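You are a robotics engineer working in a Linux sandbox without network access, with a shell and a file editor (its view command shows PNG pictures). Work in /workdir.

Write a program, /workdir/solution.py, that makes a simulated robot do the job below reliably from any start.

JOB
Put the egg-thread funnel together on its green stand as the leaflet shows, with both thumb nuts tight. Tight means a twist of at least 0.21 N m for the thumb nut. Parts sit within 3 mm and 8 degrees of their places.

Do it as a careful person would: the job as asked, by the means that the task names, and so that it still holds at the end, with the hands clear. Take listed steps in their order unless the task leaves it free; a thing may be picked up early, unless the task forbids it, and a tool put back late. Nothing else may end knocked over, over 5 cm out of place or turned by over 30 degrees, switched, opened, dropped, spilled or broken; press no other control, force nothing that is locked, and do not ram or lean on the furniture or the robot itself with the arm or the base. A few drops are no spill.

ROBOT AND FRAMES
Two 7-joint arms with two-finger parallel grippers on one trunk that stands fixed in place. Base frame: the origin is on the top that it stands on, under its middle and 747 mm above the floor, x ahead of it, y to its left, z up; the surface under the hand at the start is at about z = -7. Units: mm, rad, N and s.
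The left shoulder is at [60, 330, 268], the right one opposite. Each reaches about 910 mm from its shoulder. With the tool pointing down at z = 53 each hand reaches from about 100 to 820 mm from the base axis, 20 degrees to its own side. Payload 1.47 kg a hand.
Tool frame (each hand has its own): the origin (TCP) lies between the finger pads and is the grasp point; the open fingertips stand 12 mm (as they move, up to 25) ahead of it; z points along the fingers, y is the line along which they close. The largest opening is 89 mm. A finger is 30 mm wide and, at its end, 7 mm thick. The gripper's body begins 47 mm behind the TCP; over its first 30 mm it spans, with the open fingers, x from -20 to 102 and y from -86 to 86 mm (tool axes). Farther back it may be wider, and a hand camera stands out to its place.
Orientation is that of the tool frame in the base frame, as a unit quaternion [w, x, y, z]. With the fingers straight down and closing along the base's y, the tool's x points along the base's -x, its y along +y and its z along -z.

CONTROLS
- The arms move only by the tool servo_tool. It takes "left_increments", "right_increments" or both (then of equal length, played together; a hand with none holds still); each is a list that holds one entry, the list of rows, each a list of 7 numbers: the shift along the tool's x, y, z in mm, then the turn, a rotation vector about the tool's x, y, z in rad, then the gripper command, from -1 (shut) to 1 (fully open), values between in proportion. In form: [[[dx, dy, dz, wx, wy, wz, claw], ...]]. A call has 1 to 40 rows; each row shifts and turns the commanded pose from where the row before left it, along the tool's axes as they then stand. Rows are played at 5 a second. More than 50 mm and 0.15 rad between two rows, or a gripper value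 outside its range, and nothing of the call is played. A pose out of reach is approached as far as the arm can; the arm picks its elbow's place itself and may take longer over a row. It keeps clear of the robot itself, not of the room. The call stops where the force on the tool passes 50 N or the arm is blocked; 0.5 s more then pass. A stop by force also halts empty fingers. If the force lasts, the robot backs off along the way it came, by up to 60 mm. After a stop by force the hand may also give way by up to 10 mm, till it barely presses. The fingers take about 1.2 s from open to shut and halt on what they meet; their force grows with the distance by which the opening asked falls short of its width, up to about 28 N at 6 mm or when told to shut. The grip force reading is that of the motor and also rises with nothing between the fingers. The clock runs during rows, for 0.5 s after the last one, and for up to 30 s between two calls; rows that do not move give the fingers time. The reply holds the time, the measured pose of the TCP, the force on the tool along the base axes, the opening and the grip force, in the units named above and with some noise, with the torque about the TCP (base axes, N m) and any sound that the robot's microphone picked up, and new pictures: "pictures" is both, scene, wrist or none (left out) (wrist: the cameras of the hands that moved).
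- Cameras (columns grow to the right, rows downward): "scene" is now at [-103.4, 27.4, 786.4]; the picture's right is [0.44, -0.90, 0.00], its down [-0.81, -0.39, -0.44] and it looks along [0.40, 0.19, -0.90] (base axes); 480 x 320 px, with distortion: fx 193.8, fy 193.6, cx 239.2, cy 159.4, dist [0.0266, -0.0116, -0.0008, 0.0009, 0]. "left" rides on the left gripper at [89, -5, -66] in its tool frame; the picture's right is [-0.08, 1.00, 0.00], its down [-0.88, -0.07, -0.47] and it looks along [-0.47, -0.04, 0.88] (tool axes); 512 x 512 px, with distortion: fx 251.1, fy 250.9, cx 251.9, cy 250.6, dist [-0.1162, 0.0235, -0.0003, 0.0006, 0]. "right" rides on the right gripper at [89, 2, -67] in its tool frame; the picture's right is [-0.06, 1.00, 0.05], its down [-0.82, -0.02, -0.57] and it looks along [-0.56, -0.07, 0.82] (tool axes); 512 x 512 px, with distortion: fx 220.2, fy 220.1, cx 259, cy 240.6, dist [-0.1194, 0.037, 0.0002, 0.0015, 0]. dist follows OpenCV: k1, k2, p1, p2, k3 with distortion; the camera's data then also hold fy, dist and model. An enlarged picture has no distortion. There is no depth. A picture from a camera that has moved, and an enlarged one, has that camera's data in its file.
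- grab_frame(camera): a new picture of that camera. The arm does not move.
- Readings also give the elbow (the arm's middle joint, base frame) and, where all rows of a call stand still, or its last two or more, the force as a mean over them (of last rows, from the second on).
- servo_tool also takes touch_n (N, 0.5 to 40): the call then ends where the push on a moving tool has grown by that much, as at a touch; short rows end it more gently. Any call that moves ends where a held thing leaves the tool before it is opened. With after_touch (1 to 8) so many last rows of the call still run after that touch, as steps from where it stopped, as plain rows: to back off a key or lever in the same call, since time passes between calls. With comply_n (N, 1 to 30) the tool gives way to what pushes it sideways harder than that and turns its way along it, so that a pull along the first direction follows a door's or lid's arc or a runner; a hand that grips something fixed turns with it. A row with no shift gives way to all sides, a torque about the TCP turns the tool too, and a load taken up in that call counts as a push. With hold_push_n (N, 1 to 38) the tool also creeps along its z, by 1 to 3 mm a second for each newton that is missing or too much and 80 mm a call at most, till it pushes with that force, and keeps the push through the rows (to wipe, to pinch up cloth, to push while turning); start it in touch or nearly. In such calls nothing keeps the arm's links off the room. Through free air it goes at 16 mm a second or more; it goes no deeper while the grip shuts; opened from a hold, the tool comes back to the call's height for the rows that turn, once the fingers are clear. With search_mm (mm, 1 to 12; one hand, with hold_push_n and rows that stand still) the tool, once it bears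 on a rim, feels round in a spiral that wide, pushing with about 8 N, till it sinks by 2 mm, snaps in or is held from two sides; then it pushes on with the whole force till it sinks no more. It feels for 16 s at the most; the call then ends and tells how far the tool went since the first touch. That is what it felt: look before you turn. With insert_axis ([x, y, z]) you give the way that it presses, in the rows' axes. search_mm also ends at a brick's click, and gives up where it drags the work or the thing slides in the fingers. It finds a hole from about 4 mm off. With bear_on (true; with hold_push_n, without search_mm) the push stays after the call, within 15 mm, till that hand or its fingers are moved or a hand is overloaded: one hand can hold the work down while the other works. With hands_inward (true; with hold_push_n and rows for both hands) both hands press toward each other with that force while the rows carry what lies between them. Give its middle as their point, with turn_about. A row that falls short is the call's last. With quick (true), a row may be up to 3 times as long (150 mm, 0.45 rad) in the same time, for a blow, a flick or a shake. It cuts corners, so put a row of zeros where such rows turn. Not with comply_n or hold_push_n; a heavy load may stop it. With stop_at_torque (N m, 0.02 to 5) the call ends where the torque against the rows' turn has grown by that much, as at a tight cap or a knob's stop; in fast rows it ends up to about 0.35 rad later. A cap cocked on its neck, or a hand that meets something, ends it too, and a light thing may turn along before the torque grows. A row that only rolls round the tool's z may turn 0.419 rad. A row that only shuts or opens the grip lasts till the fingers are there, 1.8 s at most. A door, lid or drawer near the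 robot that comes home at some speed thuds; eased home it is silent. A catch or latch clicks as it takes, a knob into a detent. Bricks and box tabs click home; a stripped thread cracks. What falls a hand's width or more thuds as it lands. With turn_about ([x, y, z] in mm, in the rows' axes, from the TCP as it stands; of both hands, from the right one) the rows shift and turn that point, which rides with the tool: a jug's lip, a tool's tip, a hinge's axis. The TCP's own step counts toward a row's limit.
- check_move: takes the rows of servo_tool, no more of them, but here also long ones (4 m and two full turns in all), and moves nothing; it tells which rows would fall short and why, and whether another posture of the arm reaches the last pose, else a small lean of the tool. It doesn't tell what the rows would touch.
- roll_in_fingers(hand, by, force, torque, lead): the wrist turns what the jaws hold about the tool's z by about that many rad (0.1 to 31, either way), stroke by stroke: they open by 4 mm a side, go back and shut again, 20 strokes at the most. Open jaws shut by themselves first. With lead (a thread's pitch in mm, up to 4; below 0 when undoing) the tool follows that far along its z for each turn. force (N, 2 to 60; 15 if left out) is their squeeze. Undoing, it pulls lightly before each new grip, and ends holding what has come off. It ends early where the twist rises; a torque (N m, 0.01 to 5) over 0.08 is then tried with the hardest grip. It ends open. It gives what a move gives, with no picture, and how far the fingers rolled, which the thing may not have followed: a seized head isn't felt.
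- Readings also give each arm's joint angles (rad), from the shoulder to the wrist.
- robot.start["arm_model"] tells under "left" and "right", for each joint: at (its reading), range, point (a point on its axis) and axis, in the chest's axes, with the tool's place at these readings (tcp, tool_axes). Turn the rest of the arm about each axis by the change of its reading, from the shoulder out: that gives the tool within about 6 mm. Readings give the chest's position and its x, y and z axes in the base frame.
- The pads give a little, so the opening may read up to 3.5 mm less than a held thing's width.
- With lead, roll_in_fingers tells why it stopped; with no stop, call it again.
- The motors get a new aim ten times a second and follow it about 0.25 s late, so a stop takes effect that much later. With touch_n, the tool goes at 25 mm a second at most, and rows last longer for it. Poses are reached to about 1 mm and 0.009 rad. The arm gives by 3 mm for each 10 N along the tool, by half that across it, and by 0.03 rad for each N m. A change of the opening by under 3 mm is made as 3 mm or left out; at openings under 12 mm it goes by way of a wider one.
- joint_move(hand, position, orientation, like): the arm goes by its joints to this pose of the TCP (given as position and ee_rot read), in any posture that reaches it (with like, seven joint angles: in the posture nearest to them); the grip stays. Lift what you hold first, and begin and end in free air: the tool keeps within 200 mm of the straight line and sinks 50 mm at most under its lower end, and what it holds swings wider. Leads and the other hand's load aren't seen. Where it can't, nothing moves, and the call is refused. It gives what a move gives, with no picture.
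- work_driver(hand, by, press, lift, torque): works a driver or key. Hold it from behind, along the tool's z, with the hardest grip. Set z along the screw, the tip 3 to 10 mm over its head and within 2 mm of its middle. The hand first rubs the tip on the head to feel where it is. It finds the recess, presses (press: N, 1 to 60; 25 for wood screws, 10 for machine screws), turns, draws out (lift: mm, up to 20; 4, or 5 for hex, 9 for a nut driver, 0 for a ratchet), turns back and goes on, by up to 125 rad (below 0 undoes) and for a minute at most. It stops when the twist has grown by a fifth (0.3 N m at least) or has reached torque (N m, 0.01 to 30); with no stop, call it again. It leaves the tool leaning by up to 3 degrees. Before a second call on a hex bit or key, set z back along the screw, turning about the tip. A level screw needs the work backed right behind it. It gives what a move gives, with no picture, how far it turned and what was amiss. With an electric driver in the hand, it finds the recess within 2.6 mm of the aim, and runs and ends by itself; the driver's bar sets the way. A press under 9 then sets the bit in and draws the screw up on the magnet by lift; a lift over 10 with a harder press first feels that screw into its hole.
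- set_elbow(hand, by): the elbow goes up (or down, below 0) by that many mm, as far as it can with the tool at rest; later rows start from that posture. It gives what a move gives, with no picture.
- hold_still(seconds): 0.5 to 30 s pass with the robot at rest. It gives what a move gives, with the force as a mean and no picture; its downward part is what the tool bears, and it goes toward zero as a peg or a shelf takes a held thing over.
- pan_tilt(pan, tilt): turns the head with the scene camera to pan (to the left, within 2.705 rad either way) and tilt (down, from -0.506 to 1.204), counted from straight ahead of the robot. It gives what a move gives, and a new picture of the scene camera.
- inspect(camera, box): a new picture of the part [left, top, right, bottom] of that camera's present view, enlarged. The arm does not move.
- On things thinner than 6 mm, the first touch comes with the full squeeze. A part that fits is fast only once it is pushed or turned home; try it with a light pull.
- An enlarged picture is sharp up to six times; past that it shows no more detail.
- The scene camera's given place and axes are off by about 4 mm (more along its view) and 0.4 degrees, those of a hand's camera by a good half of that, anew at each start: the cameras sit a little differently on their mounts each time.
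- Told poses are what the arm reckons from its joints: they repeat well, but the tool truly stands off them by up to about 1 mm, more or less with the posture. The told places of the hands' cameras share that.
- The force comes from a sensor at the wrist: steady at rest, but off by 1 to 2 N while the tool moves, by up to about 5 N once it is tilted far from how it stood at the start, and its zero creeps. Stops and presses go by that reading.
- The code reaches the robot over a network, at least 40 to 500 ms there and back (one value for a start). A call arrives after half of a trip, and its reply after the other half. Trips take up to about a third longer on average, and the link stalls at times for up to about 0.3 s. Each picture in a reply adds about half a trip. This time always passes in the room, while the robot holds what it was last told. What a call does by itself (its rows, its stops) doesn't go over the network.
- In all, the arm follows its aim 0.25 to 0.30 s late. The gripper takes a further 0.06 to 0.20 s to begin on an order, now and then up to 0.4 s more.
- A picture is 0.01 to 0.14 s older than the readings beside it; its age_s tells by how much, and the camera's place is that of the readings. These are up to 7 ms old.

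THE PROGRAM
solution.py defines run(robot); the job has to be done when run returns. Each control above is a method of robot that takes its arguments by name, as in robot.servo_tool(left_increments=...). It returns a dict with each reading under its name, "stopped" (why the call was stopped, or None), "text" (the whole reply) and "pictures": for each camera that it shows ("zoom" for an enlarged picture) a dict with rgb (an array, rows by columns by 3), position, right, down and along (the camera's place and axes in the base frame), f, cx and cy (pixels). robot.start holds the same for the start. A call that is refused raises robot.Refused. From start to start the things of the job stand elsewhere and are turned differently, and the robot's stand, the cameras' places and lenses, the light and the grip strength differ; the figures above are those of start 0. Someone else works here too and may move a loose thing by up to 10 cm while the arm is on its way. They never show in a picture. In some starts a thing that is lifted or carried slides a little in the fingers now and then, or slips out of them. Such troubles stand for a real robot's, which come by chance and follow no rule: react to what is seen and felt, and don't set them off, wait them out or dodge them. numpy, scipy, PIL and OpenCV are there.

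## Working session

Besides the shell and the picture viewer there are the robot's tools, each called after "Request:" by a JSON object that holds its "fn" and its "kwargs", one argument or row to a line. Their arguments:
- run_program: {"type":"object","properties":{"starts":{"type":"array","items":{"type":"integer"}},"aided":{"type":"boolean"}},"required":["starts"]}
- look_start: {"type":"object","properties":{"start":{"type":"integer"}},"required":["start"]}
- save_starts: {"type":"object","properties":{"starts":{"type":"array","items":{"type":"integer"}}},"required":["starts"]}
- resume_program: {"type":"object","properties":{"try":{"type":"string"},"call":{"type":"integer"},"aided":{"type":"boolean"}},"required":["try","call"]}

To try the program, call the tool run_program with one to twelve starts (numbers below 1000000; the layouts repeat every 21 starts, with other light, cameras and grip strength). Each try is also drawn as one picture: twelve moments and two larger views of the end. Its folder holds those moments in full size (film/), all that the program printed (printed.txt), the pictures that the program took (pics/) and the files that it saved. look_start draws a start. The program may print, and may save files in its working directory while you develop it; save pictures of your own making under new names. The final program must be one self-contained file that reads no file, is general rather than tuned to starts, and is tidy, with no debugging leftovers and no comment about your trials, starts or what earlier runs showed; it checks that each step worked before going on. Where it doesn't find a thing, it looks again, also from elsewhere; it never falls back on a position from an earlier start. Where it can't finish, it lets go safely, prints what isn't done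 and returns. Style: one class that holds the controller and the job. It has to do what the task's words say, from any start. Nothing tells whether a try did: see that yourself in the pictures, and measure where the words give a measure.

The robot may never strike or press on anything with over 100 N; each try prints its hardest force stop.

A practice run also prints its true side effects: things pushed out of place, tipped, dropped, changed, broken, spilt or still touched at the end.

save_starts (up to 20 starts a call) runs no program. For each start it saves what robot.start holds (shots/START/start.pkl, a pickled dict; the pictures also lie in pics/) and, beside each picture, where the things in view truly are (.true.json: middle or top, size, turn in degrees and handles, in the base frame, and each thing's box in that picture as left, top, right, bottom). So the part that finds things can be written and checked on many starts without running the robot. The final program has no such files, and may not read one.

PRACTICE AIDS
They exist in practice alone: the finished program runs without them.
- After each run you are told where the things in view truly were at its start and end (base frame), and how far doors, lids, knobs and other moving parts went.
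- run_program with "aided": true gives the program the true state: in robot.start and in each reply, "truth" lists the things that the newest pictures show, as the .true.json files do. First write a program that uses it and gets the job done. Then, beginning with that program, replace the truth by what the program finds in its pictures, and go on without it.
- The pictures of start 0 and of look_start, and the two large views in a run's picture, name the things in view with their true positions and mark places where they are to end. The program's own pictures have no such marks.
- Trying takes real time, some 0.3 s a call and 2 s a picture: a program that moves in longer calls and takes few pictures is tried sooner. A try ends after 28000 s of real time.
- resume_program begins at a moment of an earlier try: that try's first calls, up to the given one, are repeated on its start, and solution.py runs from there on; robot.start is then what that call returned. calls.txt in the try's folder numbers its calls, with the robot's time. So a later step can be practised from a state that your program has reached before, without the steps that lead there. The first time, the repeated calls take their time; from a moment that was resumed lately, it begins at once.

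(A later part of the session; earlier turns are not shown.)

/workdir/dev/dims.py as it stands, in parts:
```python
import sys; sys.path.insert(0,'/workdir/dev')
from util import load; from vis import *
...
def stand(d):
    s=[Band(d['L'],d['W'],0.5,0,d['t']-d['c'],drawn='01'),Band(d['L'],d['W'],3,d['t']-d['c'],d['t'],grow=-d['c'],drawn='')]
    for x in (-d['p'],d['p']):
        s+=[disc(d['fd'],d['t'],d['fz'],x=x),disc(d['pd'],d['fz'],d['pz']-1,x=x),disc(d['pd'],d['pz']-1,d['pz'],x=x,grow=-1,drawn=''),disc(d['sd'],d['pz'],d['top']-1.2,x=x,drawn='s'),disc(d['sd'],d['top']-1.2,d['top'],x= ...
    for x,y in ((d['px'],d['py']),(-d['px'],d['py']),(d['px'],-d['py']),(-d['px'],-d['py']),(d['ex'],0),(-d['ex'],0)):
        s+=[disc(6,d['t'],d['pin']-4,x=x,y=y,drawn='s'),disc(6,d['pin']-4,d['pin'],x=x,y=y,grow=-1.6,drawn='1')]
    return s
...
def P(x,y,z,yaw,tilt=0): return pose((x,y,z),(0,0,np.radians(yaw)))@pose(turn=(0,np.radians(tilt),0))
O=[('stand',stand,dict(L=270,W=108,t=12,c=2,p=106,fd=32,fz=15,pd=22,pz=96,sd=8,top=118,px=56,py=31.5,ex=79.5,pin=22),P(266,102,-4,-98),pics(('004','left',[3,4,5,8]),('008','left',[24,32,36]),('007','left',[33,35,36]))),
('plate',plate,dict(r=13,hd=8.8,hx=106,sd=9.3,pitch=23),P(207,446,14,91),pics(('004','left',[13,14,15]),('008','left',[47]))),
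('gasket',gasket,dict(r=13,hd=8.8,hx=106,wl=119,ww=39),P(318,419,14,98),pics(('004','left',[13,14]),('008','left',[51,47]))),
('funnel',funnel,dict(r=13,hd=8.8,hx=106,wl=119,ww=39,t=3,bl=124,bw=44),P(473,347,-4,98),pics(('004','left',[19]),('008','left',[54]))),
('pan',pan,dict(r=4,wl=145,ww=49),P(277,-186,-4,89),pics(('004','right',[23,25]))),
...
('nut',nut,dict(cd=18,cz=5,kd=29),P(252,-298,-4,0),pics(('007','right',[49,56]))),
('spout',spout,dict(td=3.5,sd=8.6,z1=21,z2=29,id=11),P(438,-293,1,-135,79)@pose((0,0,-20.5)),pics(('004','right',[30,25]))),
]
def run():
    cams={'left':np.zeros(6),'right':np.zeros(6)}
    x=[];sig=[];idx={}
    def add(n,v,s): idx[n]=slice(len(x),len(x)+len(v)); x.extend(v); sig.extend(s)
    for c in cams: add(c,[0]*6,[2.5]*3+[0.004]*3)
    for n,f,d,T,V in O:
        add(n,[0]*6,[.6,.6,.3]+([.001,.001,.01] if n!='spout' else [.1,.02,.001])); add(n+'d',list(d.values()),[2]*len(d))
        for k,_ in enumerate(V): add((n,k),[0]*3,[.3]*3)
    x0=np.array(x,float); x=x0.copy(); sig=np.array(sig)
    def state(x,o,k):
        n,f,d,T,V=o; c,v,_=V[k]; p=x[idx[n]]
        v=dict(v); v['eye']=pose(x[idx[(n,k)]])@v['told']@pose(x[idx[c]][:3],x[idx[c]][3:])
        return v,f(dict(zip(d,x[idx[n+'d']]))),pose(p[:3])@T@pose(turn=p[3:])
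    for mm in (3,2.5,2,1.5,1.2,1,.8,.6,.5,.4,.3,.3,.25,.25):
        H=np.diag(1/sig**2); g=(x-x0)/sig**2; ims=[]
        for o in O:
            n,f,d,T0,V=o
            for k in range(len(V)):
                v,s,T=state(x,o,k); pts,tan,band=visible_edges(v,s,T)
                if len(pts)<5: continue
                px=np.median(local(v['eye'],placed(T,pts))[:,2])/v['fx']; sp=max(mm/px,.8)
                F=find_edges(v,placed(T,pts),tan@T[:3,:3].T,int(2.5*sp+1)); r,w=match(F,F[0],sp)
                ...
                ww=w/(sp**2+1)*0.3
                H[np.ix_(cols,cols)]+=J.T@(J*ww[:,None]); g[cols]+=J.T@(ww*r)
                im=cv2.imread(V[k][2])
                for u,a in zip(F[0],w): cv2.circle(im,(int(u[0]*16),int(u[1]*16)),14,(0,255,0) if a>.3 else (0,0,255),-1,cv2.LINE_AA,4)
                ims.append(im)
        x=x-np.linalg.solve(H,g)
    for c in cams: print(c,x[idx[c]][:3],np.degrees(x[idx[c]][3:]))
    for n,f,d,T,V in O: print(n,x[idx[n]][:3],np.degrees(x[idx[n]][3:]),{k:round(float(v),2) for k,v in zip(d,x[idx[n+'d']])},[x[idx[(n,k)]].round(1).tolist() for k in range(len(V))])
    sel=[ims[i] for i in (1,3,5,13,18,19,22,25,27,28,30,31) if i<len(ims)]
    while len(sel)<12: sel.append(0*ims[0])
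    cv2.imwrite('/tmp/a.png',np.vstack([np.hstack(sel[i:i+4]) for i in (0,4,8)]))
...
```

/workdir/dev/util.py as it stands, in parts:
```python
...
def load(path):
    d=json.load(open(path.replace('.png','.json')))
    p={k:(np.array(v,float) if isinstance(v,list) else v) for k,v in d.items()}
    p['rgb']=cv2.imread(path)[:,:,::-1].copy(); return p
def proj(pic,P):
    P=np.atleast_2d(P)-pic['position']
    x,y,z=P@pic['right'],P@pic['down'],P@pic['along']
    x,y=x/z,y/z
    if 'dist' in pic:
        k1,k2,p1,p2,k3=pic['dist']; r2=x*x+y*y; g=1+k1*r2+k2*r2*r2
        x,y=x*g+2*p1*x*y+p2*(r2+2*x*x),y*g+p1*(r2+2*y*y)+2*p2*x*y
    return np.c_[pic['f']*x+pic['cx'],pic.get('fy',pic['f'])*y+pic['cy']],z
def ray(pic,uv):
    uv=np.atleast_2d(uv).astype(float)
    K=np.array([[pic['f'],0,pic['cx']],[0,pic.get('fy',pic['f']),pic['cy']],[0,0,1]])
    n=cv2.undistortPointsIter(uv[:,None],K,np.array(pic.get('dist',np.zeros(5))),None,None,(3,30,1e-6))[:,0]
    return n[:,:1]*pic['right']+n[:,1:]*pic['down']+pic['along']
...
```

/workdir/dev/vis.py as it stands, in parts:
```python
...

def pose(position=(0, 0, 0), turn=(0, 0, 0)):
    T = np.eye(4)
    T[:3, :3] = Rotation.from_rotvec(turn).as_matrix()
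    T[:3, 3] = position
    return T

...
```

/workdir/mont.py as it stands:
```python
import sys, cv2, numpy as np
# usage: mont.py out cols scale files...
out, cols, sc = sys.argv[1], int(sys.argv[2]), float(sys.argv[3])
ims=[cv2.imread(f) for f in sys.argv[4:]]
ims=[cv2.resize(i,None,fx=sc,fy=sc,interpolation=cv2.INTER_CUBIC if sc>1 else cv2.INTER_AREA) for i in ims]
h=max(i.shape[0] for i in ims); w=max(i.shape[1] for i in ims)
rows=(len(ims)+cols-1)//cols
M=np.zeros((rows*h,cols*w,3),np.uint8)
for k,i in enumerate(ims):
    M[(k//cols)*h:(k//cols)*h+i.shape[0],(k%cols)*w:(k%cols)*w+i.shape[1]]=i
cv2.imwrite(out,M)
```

View /tmp/a.png

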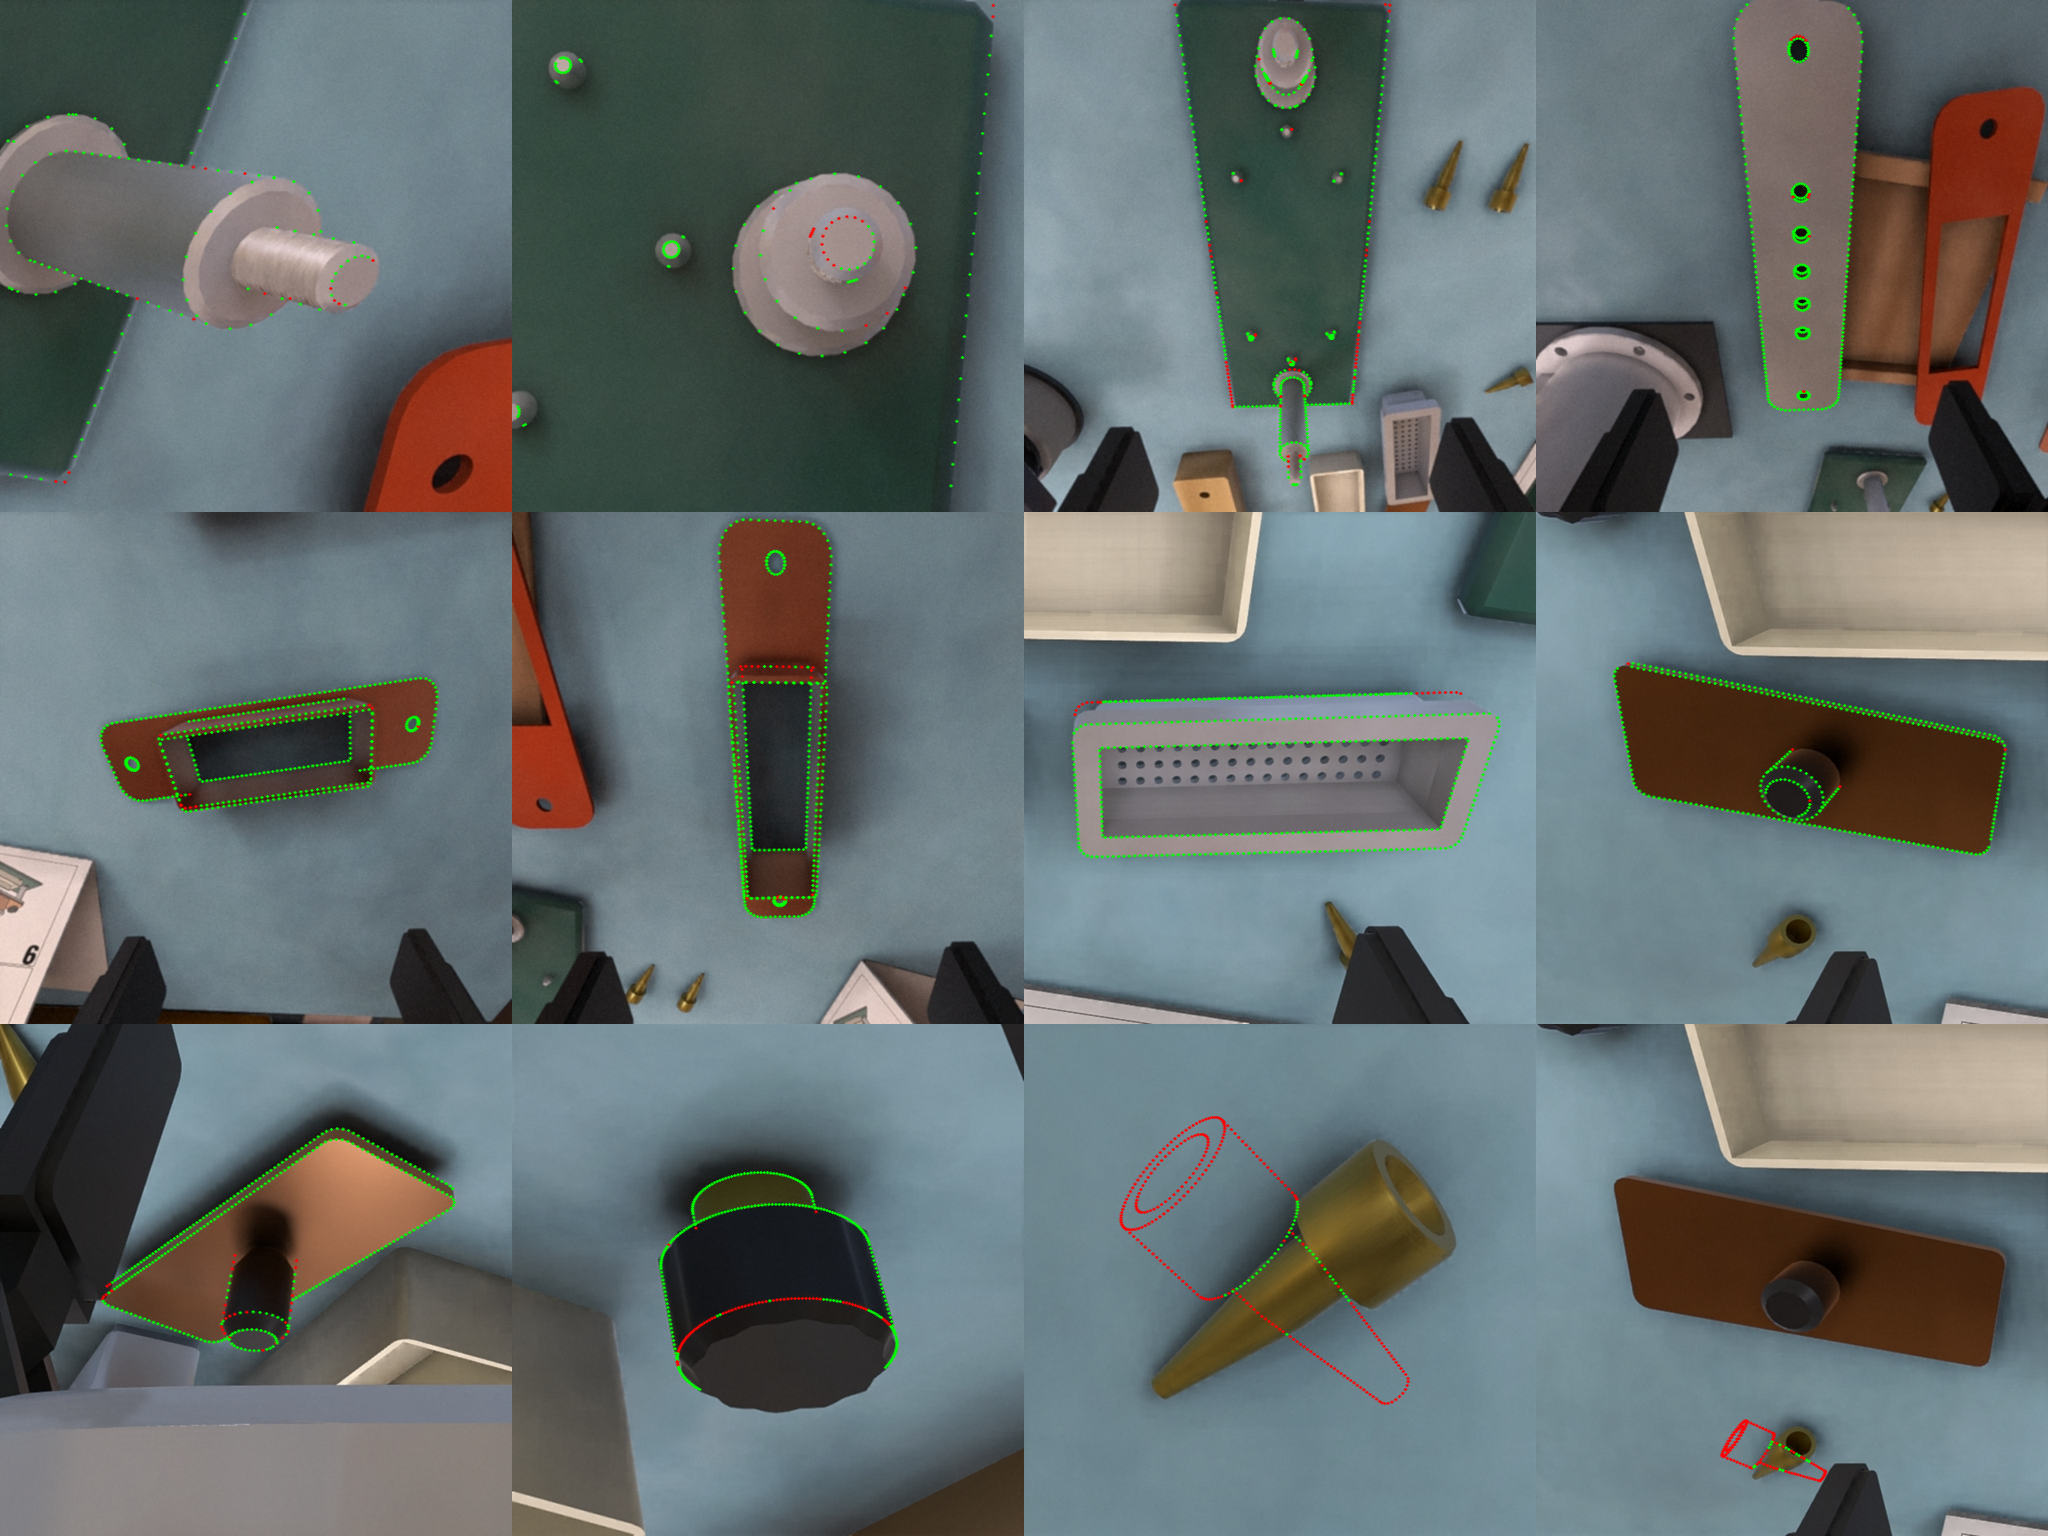

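```bash
cd /workdir; python3 - <<'E'
s=open('dev/dims.py').read()
s=s.replace("s=[Band(d['L'],d['W'],0.5,0,d['t']-d['c'],drawn='01'),","s=[Band(d['L'],d['W'],5,d['b'],d['t']-d['c'],drawn='01'),")
s=s.replace("dict(L=270,W=108,t=12,c=2,p=106,fd=32,fz=15,pd=22,pz=96,sd=8,top=118,px=56,py=31.5,ex=79.5,pin=22)","dict(L=270,W=109,b=3,t=15,c=3,p=106,fd=32,fz=18,pd=20,pz=94.5,sd=8,top=118,px=55,py=31,ex=79,pin=23)")
s=s.replace("P(438,-293,1,-135,79)","P(438,-293,1,137,79)").replace("z=26,wl","z=26,wl").replace("t=3,bl=124,bw=44","t=3,bl=125,bw=45").replace("dict(r=13,","dict(r=14,").replace("wl=119,ww=39","wl=120,ww=40")
s=s.replace("cams={'left':np.zeros(6),'right':np.zeros(6)}","cams={'left':np.array([-1.67,1.72,-.13,0,-.0012,.0024]),'right':np.array([.54,-.67,-.42,-.001,-.0017,.0024])}").replace("add(c,[0]*6,","add(c,cams[c],")
s=s.replace("(3,2.5,2,1.5,1.2,1,.8,.6,.5,.4,.3,.3,.25,.25)","(1,1,1,.8,.8,.6,.6,.5,.5,.4,.3,.3,.25,.25,.2,.2)")
s=s.replace("(1,3,5,13,18,19,22,25,27,28,30,31)","(0,4,7,8,9,11,18,20,22,24,30,31)")
open('dev/dims.py','w').write(s)
E
python3 dev/dims.py | cut -c1-330; python3 mont.py /tmp/b.png 1 0.75 /tmp/a.png
```

```text
left [-1.74  1.67 -0.06] [ 0.02 -0.05  0.13]
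right [ 0.6  -0.68 -0.47] [-0.04 -0.07  0.16]
stand [-0.14  0.02  0.04] [-0.    0.01  0.11] {'L': 270.0, 'W': 109.98, 'b': 4.5, 't': 15.14, 'c': 6.67, 'p': 105.98, 'fd': 31.84, 'fz': 18.52, 'pd': 19.85, 'pz': 94.35, 'sd': 8.11, 'top': 118.13, 'px': 55.0, 'py': 30.97, 'ex': 79.0, 'pin': 22.61} [[-0.0, 0.2, 0.2], [-0.1, 0.0, -0.0], [-0.2, -0.1, 0.0], [-0.1, -0.1, -0.1], [0.1,
plate [-0.57 -0.03  0.18] [-0.    0.   -0.29] {'r': 14.75, 'hd': 8.92, 'hx': 105.93, 'sd': 9.29, 'pitch': 23.01} [[0.1, 0.1, 0.0], [0.1, -0.1, -0.1], [0.0, -0.1, -0.0], [-0.1, 0.2, -0.1]]
gasket [-0.33 -0.07 -0.32] [ 0.   -0.01  0.24] {'r': 15.11, 'hd': 8.59, 'hx': 106.19, 'wl': 119.7, 'ww': 39.92} [[0.2, 0.0, 0.3], [0.1, -0.2, 0.0], [-0.1, 0.0, 0.1], [-0.1, 0.2, -0.1]]
funnel [ 0.13  0.78 -0.07] [ 0.    0.01 -0.33] {'r': 14.48, 'hd': 9.19, 'hx': 106.07, 'wl': 119.8, 'ww': 39.85, 't': 1.72, 'bl': 125.03, 'bw': 44.73} [[-0.2, -0.1, 0.1], [0.1, -0.1, -0.0]]
pan [0.12 0.11 0.18] [-0.   -0.   -0.33] {'r': 5.15, 'wl': 144.68, 'ww': 48.41} [[0.0, -0.0, -0.2], [-0.1, 0.0, -0.0]]
sieve [0.33 0.15 0.18] [-0.    0.    0.37] {'r': 5.12, 'bl': 116.35, 'bw': 35.79, 'z': 24.81, 'wl': 113.67, 'ww': 33.83} [[-0.1, -0.1, -0.1], [-0.1, 0.0, -0.1], [0.1, 0.0, -0.0]]
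lid [-0.22 -0.35 -0.14] [0.02 0.02 0.19] {'r': 5.2, 'z0': 9.83, 'z1': 9.84, 'kd': 20.06, 'kz': 29.01, 'kg': 3.06} [[-0.1, -0.0, 0.0], [0.0, 0.1, 0.1], [0.1, 0.1, 0.0]]
nut [ 0.15 -0.33 -0.14] [ 0.01  0.01 -0.  ] {'cd': 17.71, 'cz': 7.21, 'kd': 30.2} [[0.0, 0.0, 0.1], [-0.1, 0.0, 0.1]]
spout [-0.75 -1.22 -0.06] [5.2  0.51 0.  ] {'td': 3.22, 'sd': 8.9, 'z1': 20.97, 'z2': 29.94, 'id': 10.95} [[0.2, 0.1, 0.2], [0.0, 0.2, -0.1]]
```

View /tmp/b.png

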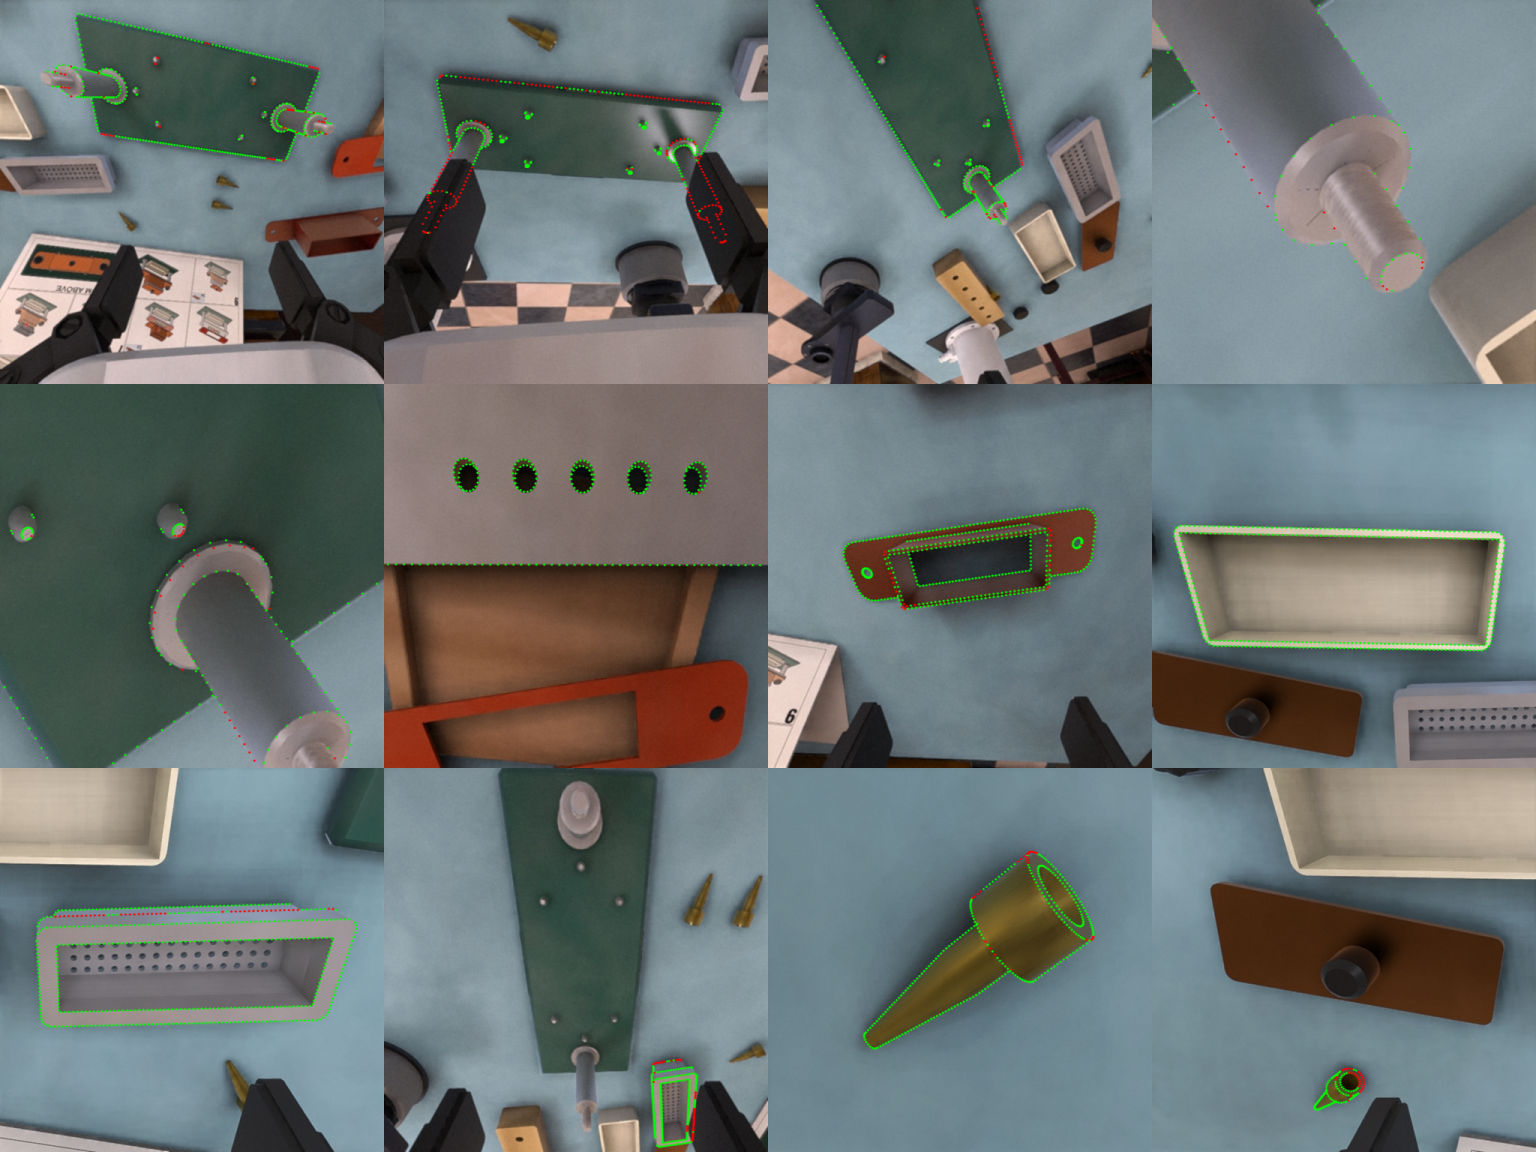

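```bash
cd /workdir
cat > dev/t2.py <<'E'
import sys; sys.path.insert(0,'/workdir/dev')
from util import *; from layouts import things
ims=[]
for s in (10,6,1,14,11,17):
    pic=load(f'/workdir/shots/{s}/pics/000_scene.png')
    res=3.5; X,Y=np.meshgrid(np.arange(1000,-500,-res),np.arange(1100,-1100,-res),indexing='ij')
    u,z=proj(pic,np.c_[X.ravel(),Y.ravel(),0*X.ravel()-5]); u=u.reshape(*X.shape,2).astype(np.float32)
    im=cv2.remap(pic['rgb'][:,:,::-1].copy(),u[...,0],u[...,1],cv2.INTER_LINEAR)
    for x in range(-400,1000,200):
        for y in range(-1000,1100,200): cv2.circle(im,(int((1100-y)/res),int((1000-x)/res)),2 if x or y else 5,(0,255,255),-1)
    cv2.putText(im,str(s),(5,25),0,1,(0,255,255),2); ims.append(im)
cv2.imwrite('/tmp/a.png',np.vstack([np.hstack(ims[:3]),np.hstack(ims[3:])]))
# mast
def tri(obs):
    A=np.zeros((3,3));b=np.zeros(3)
    for pic,uv in obs:
        d=ray(pic,uv)[0]; d/=np.linalg.norm(d); M=np.eye(3)-np.outer(d,d); A+=M; b+=M@pic['position']
    return np.linalg.solve(A,b)
ims=[]
for f in ('007_start1/pics/029_left','007_start1/pics/033_zoom','008_start1/pics/018_right','008_start1/pics/024_zoom','008_start1/pics/059_scene','004_start1/pics/007_left'):
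    pic=load(f'/workdir/runs/{f}.png'); im=pic['rgb'][:,:,::-1].copy(); t=np.linspace(0,2*np.pi,40)
    def dr(P,c):
        u,z=proj(pic,P)
        if z.min()>20 and np.abs(u).max()<700: cv2.polylines(im,[u.round().astype(np.int32)],True,c,1,cv2.LINE_AA)
    for zz in (0,60): dr(np.c_[50*np.cos(t),50*np.sin(t),0*t+zz],(0,255,255))
    for zz in (120,140): dr(np.array([[70,30,zz],[70,-30,zz],[-130,-30,zz],[-130,30,zz]]),(0,0,255))
    for zz in (200,300,400): dr(np.c_[-40+20*np.cos(t),20*np.sin(t),0*t+zz],(0,255,0))
    M=np.zeros((512,512,3),np.uint8); M[:im.shape[0],:im.shape[1]]=im; ims.append(M)
cv2.imwrite('/tmp/b.png',np.vstack([np.hstack(ims[:3]),np.hstack(ims[3:])]))
E
python3 dev/t2.py
```

```text
(no output)
```

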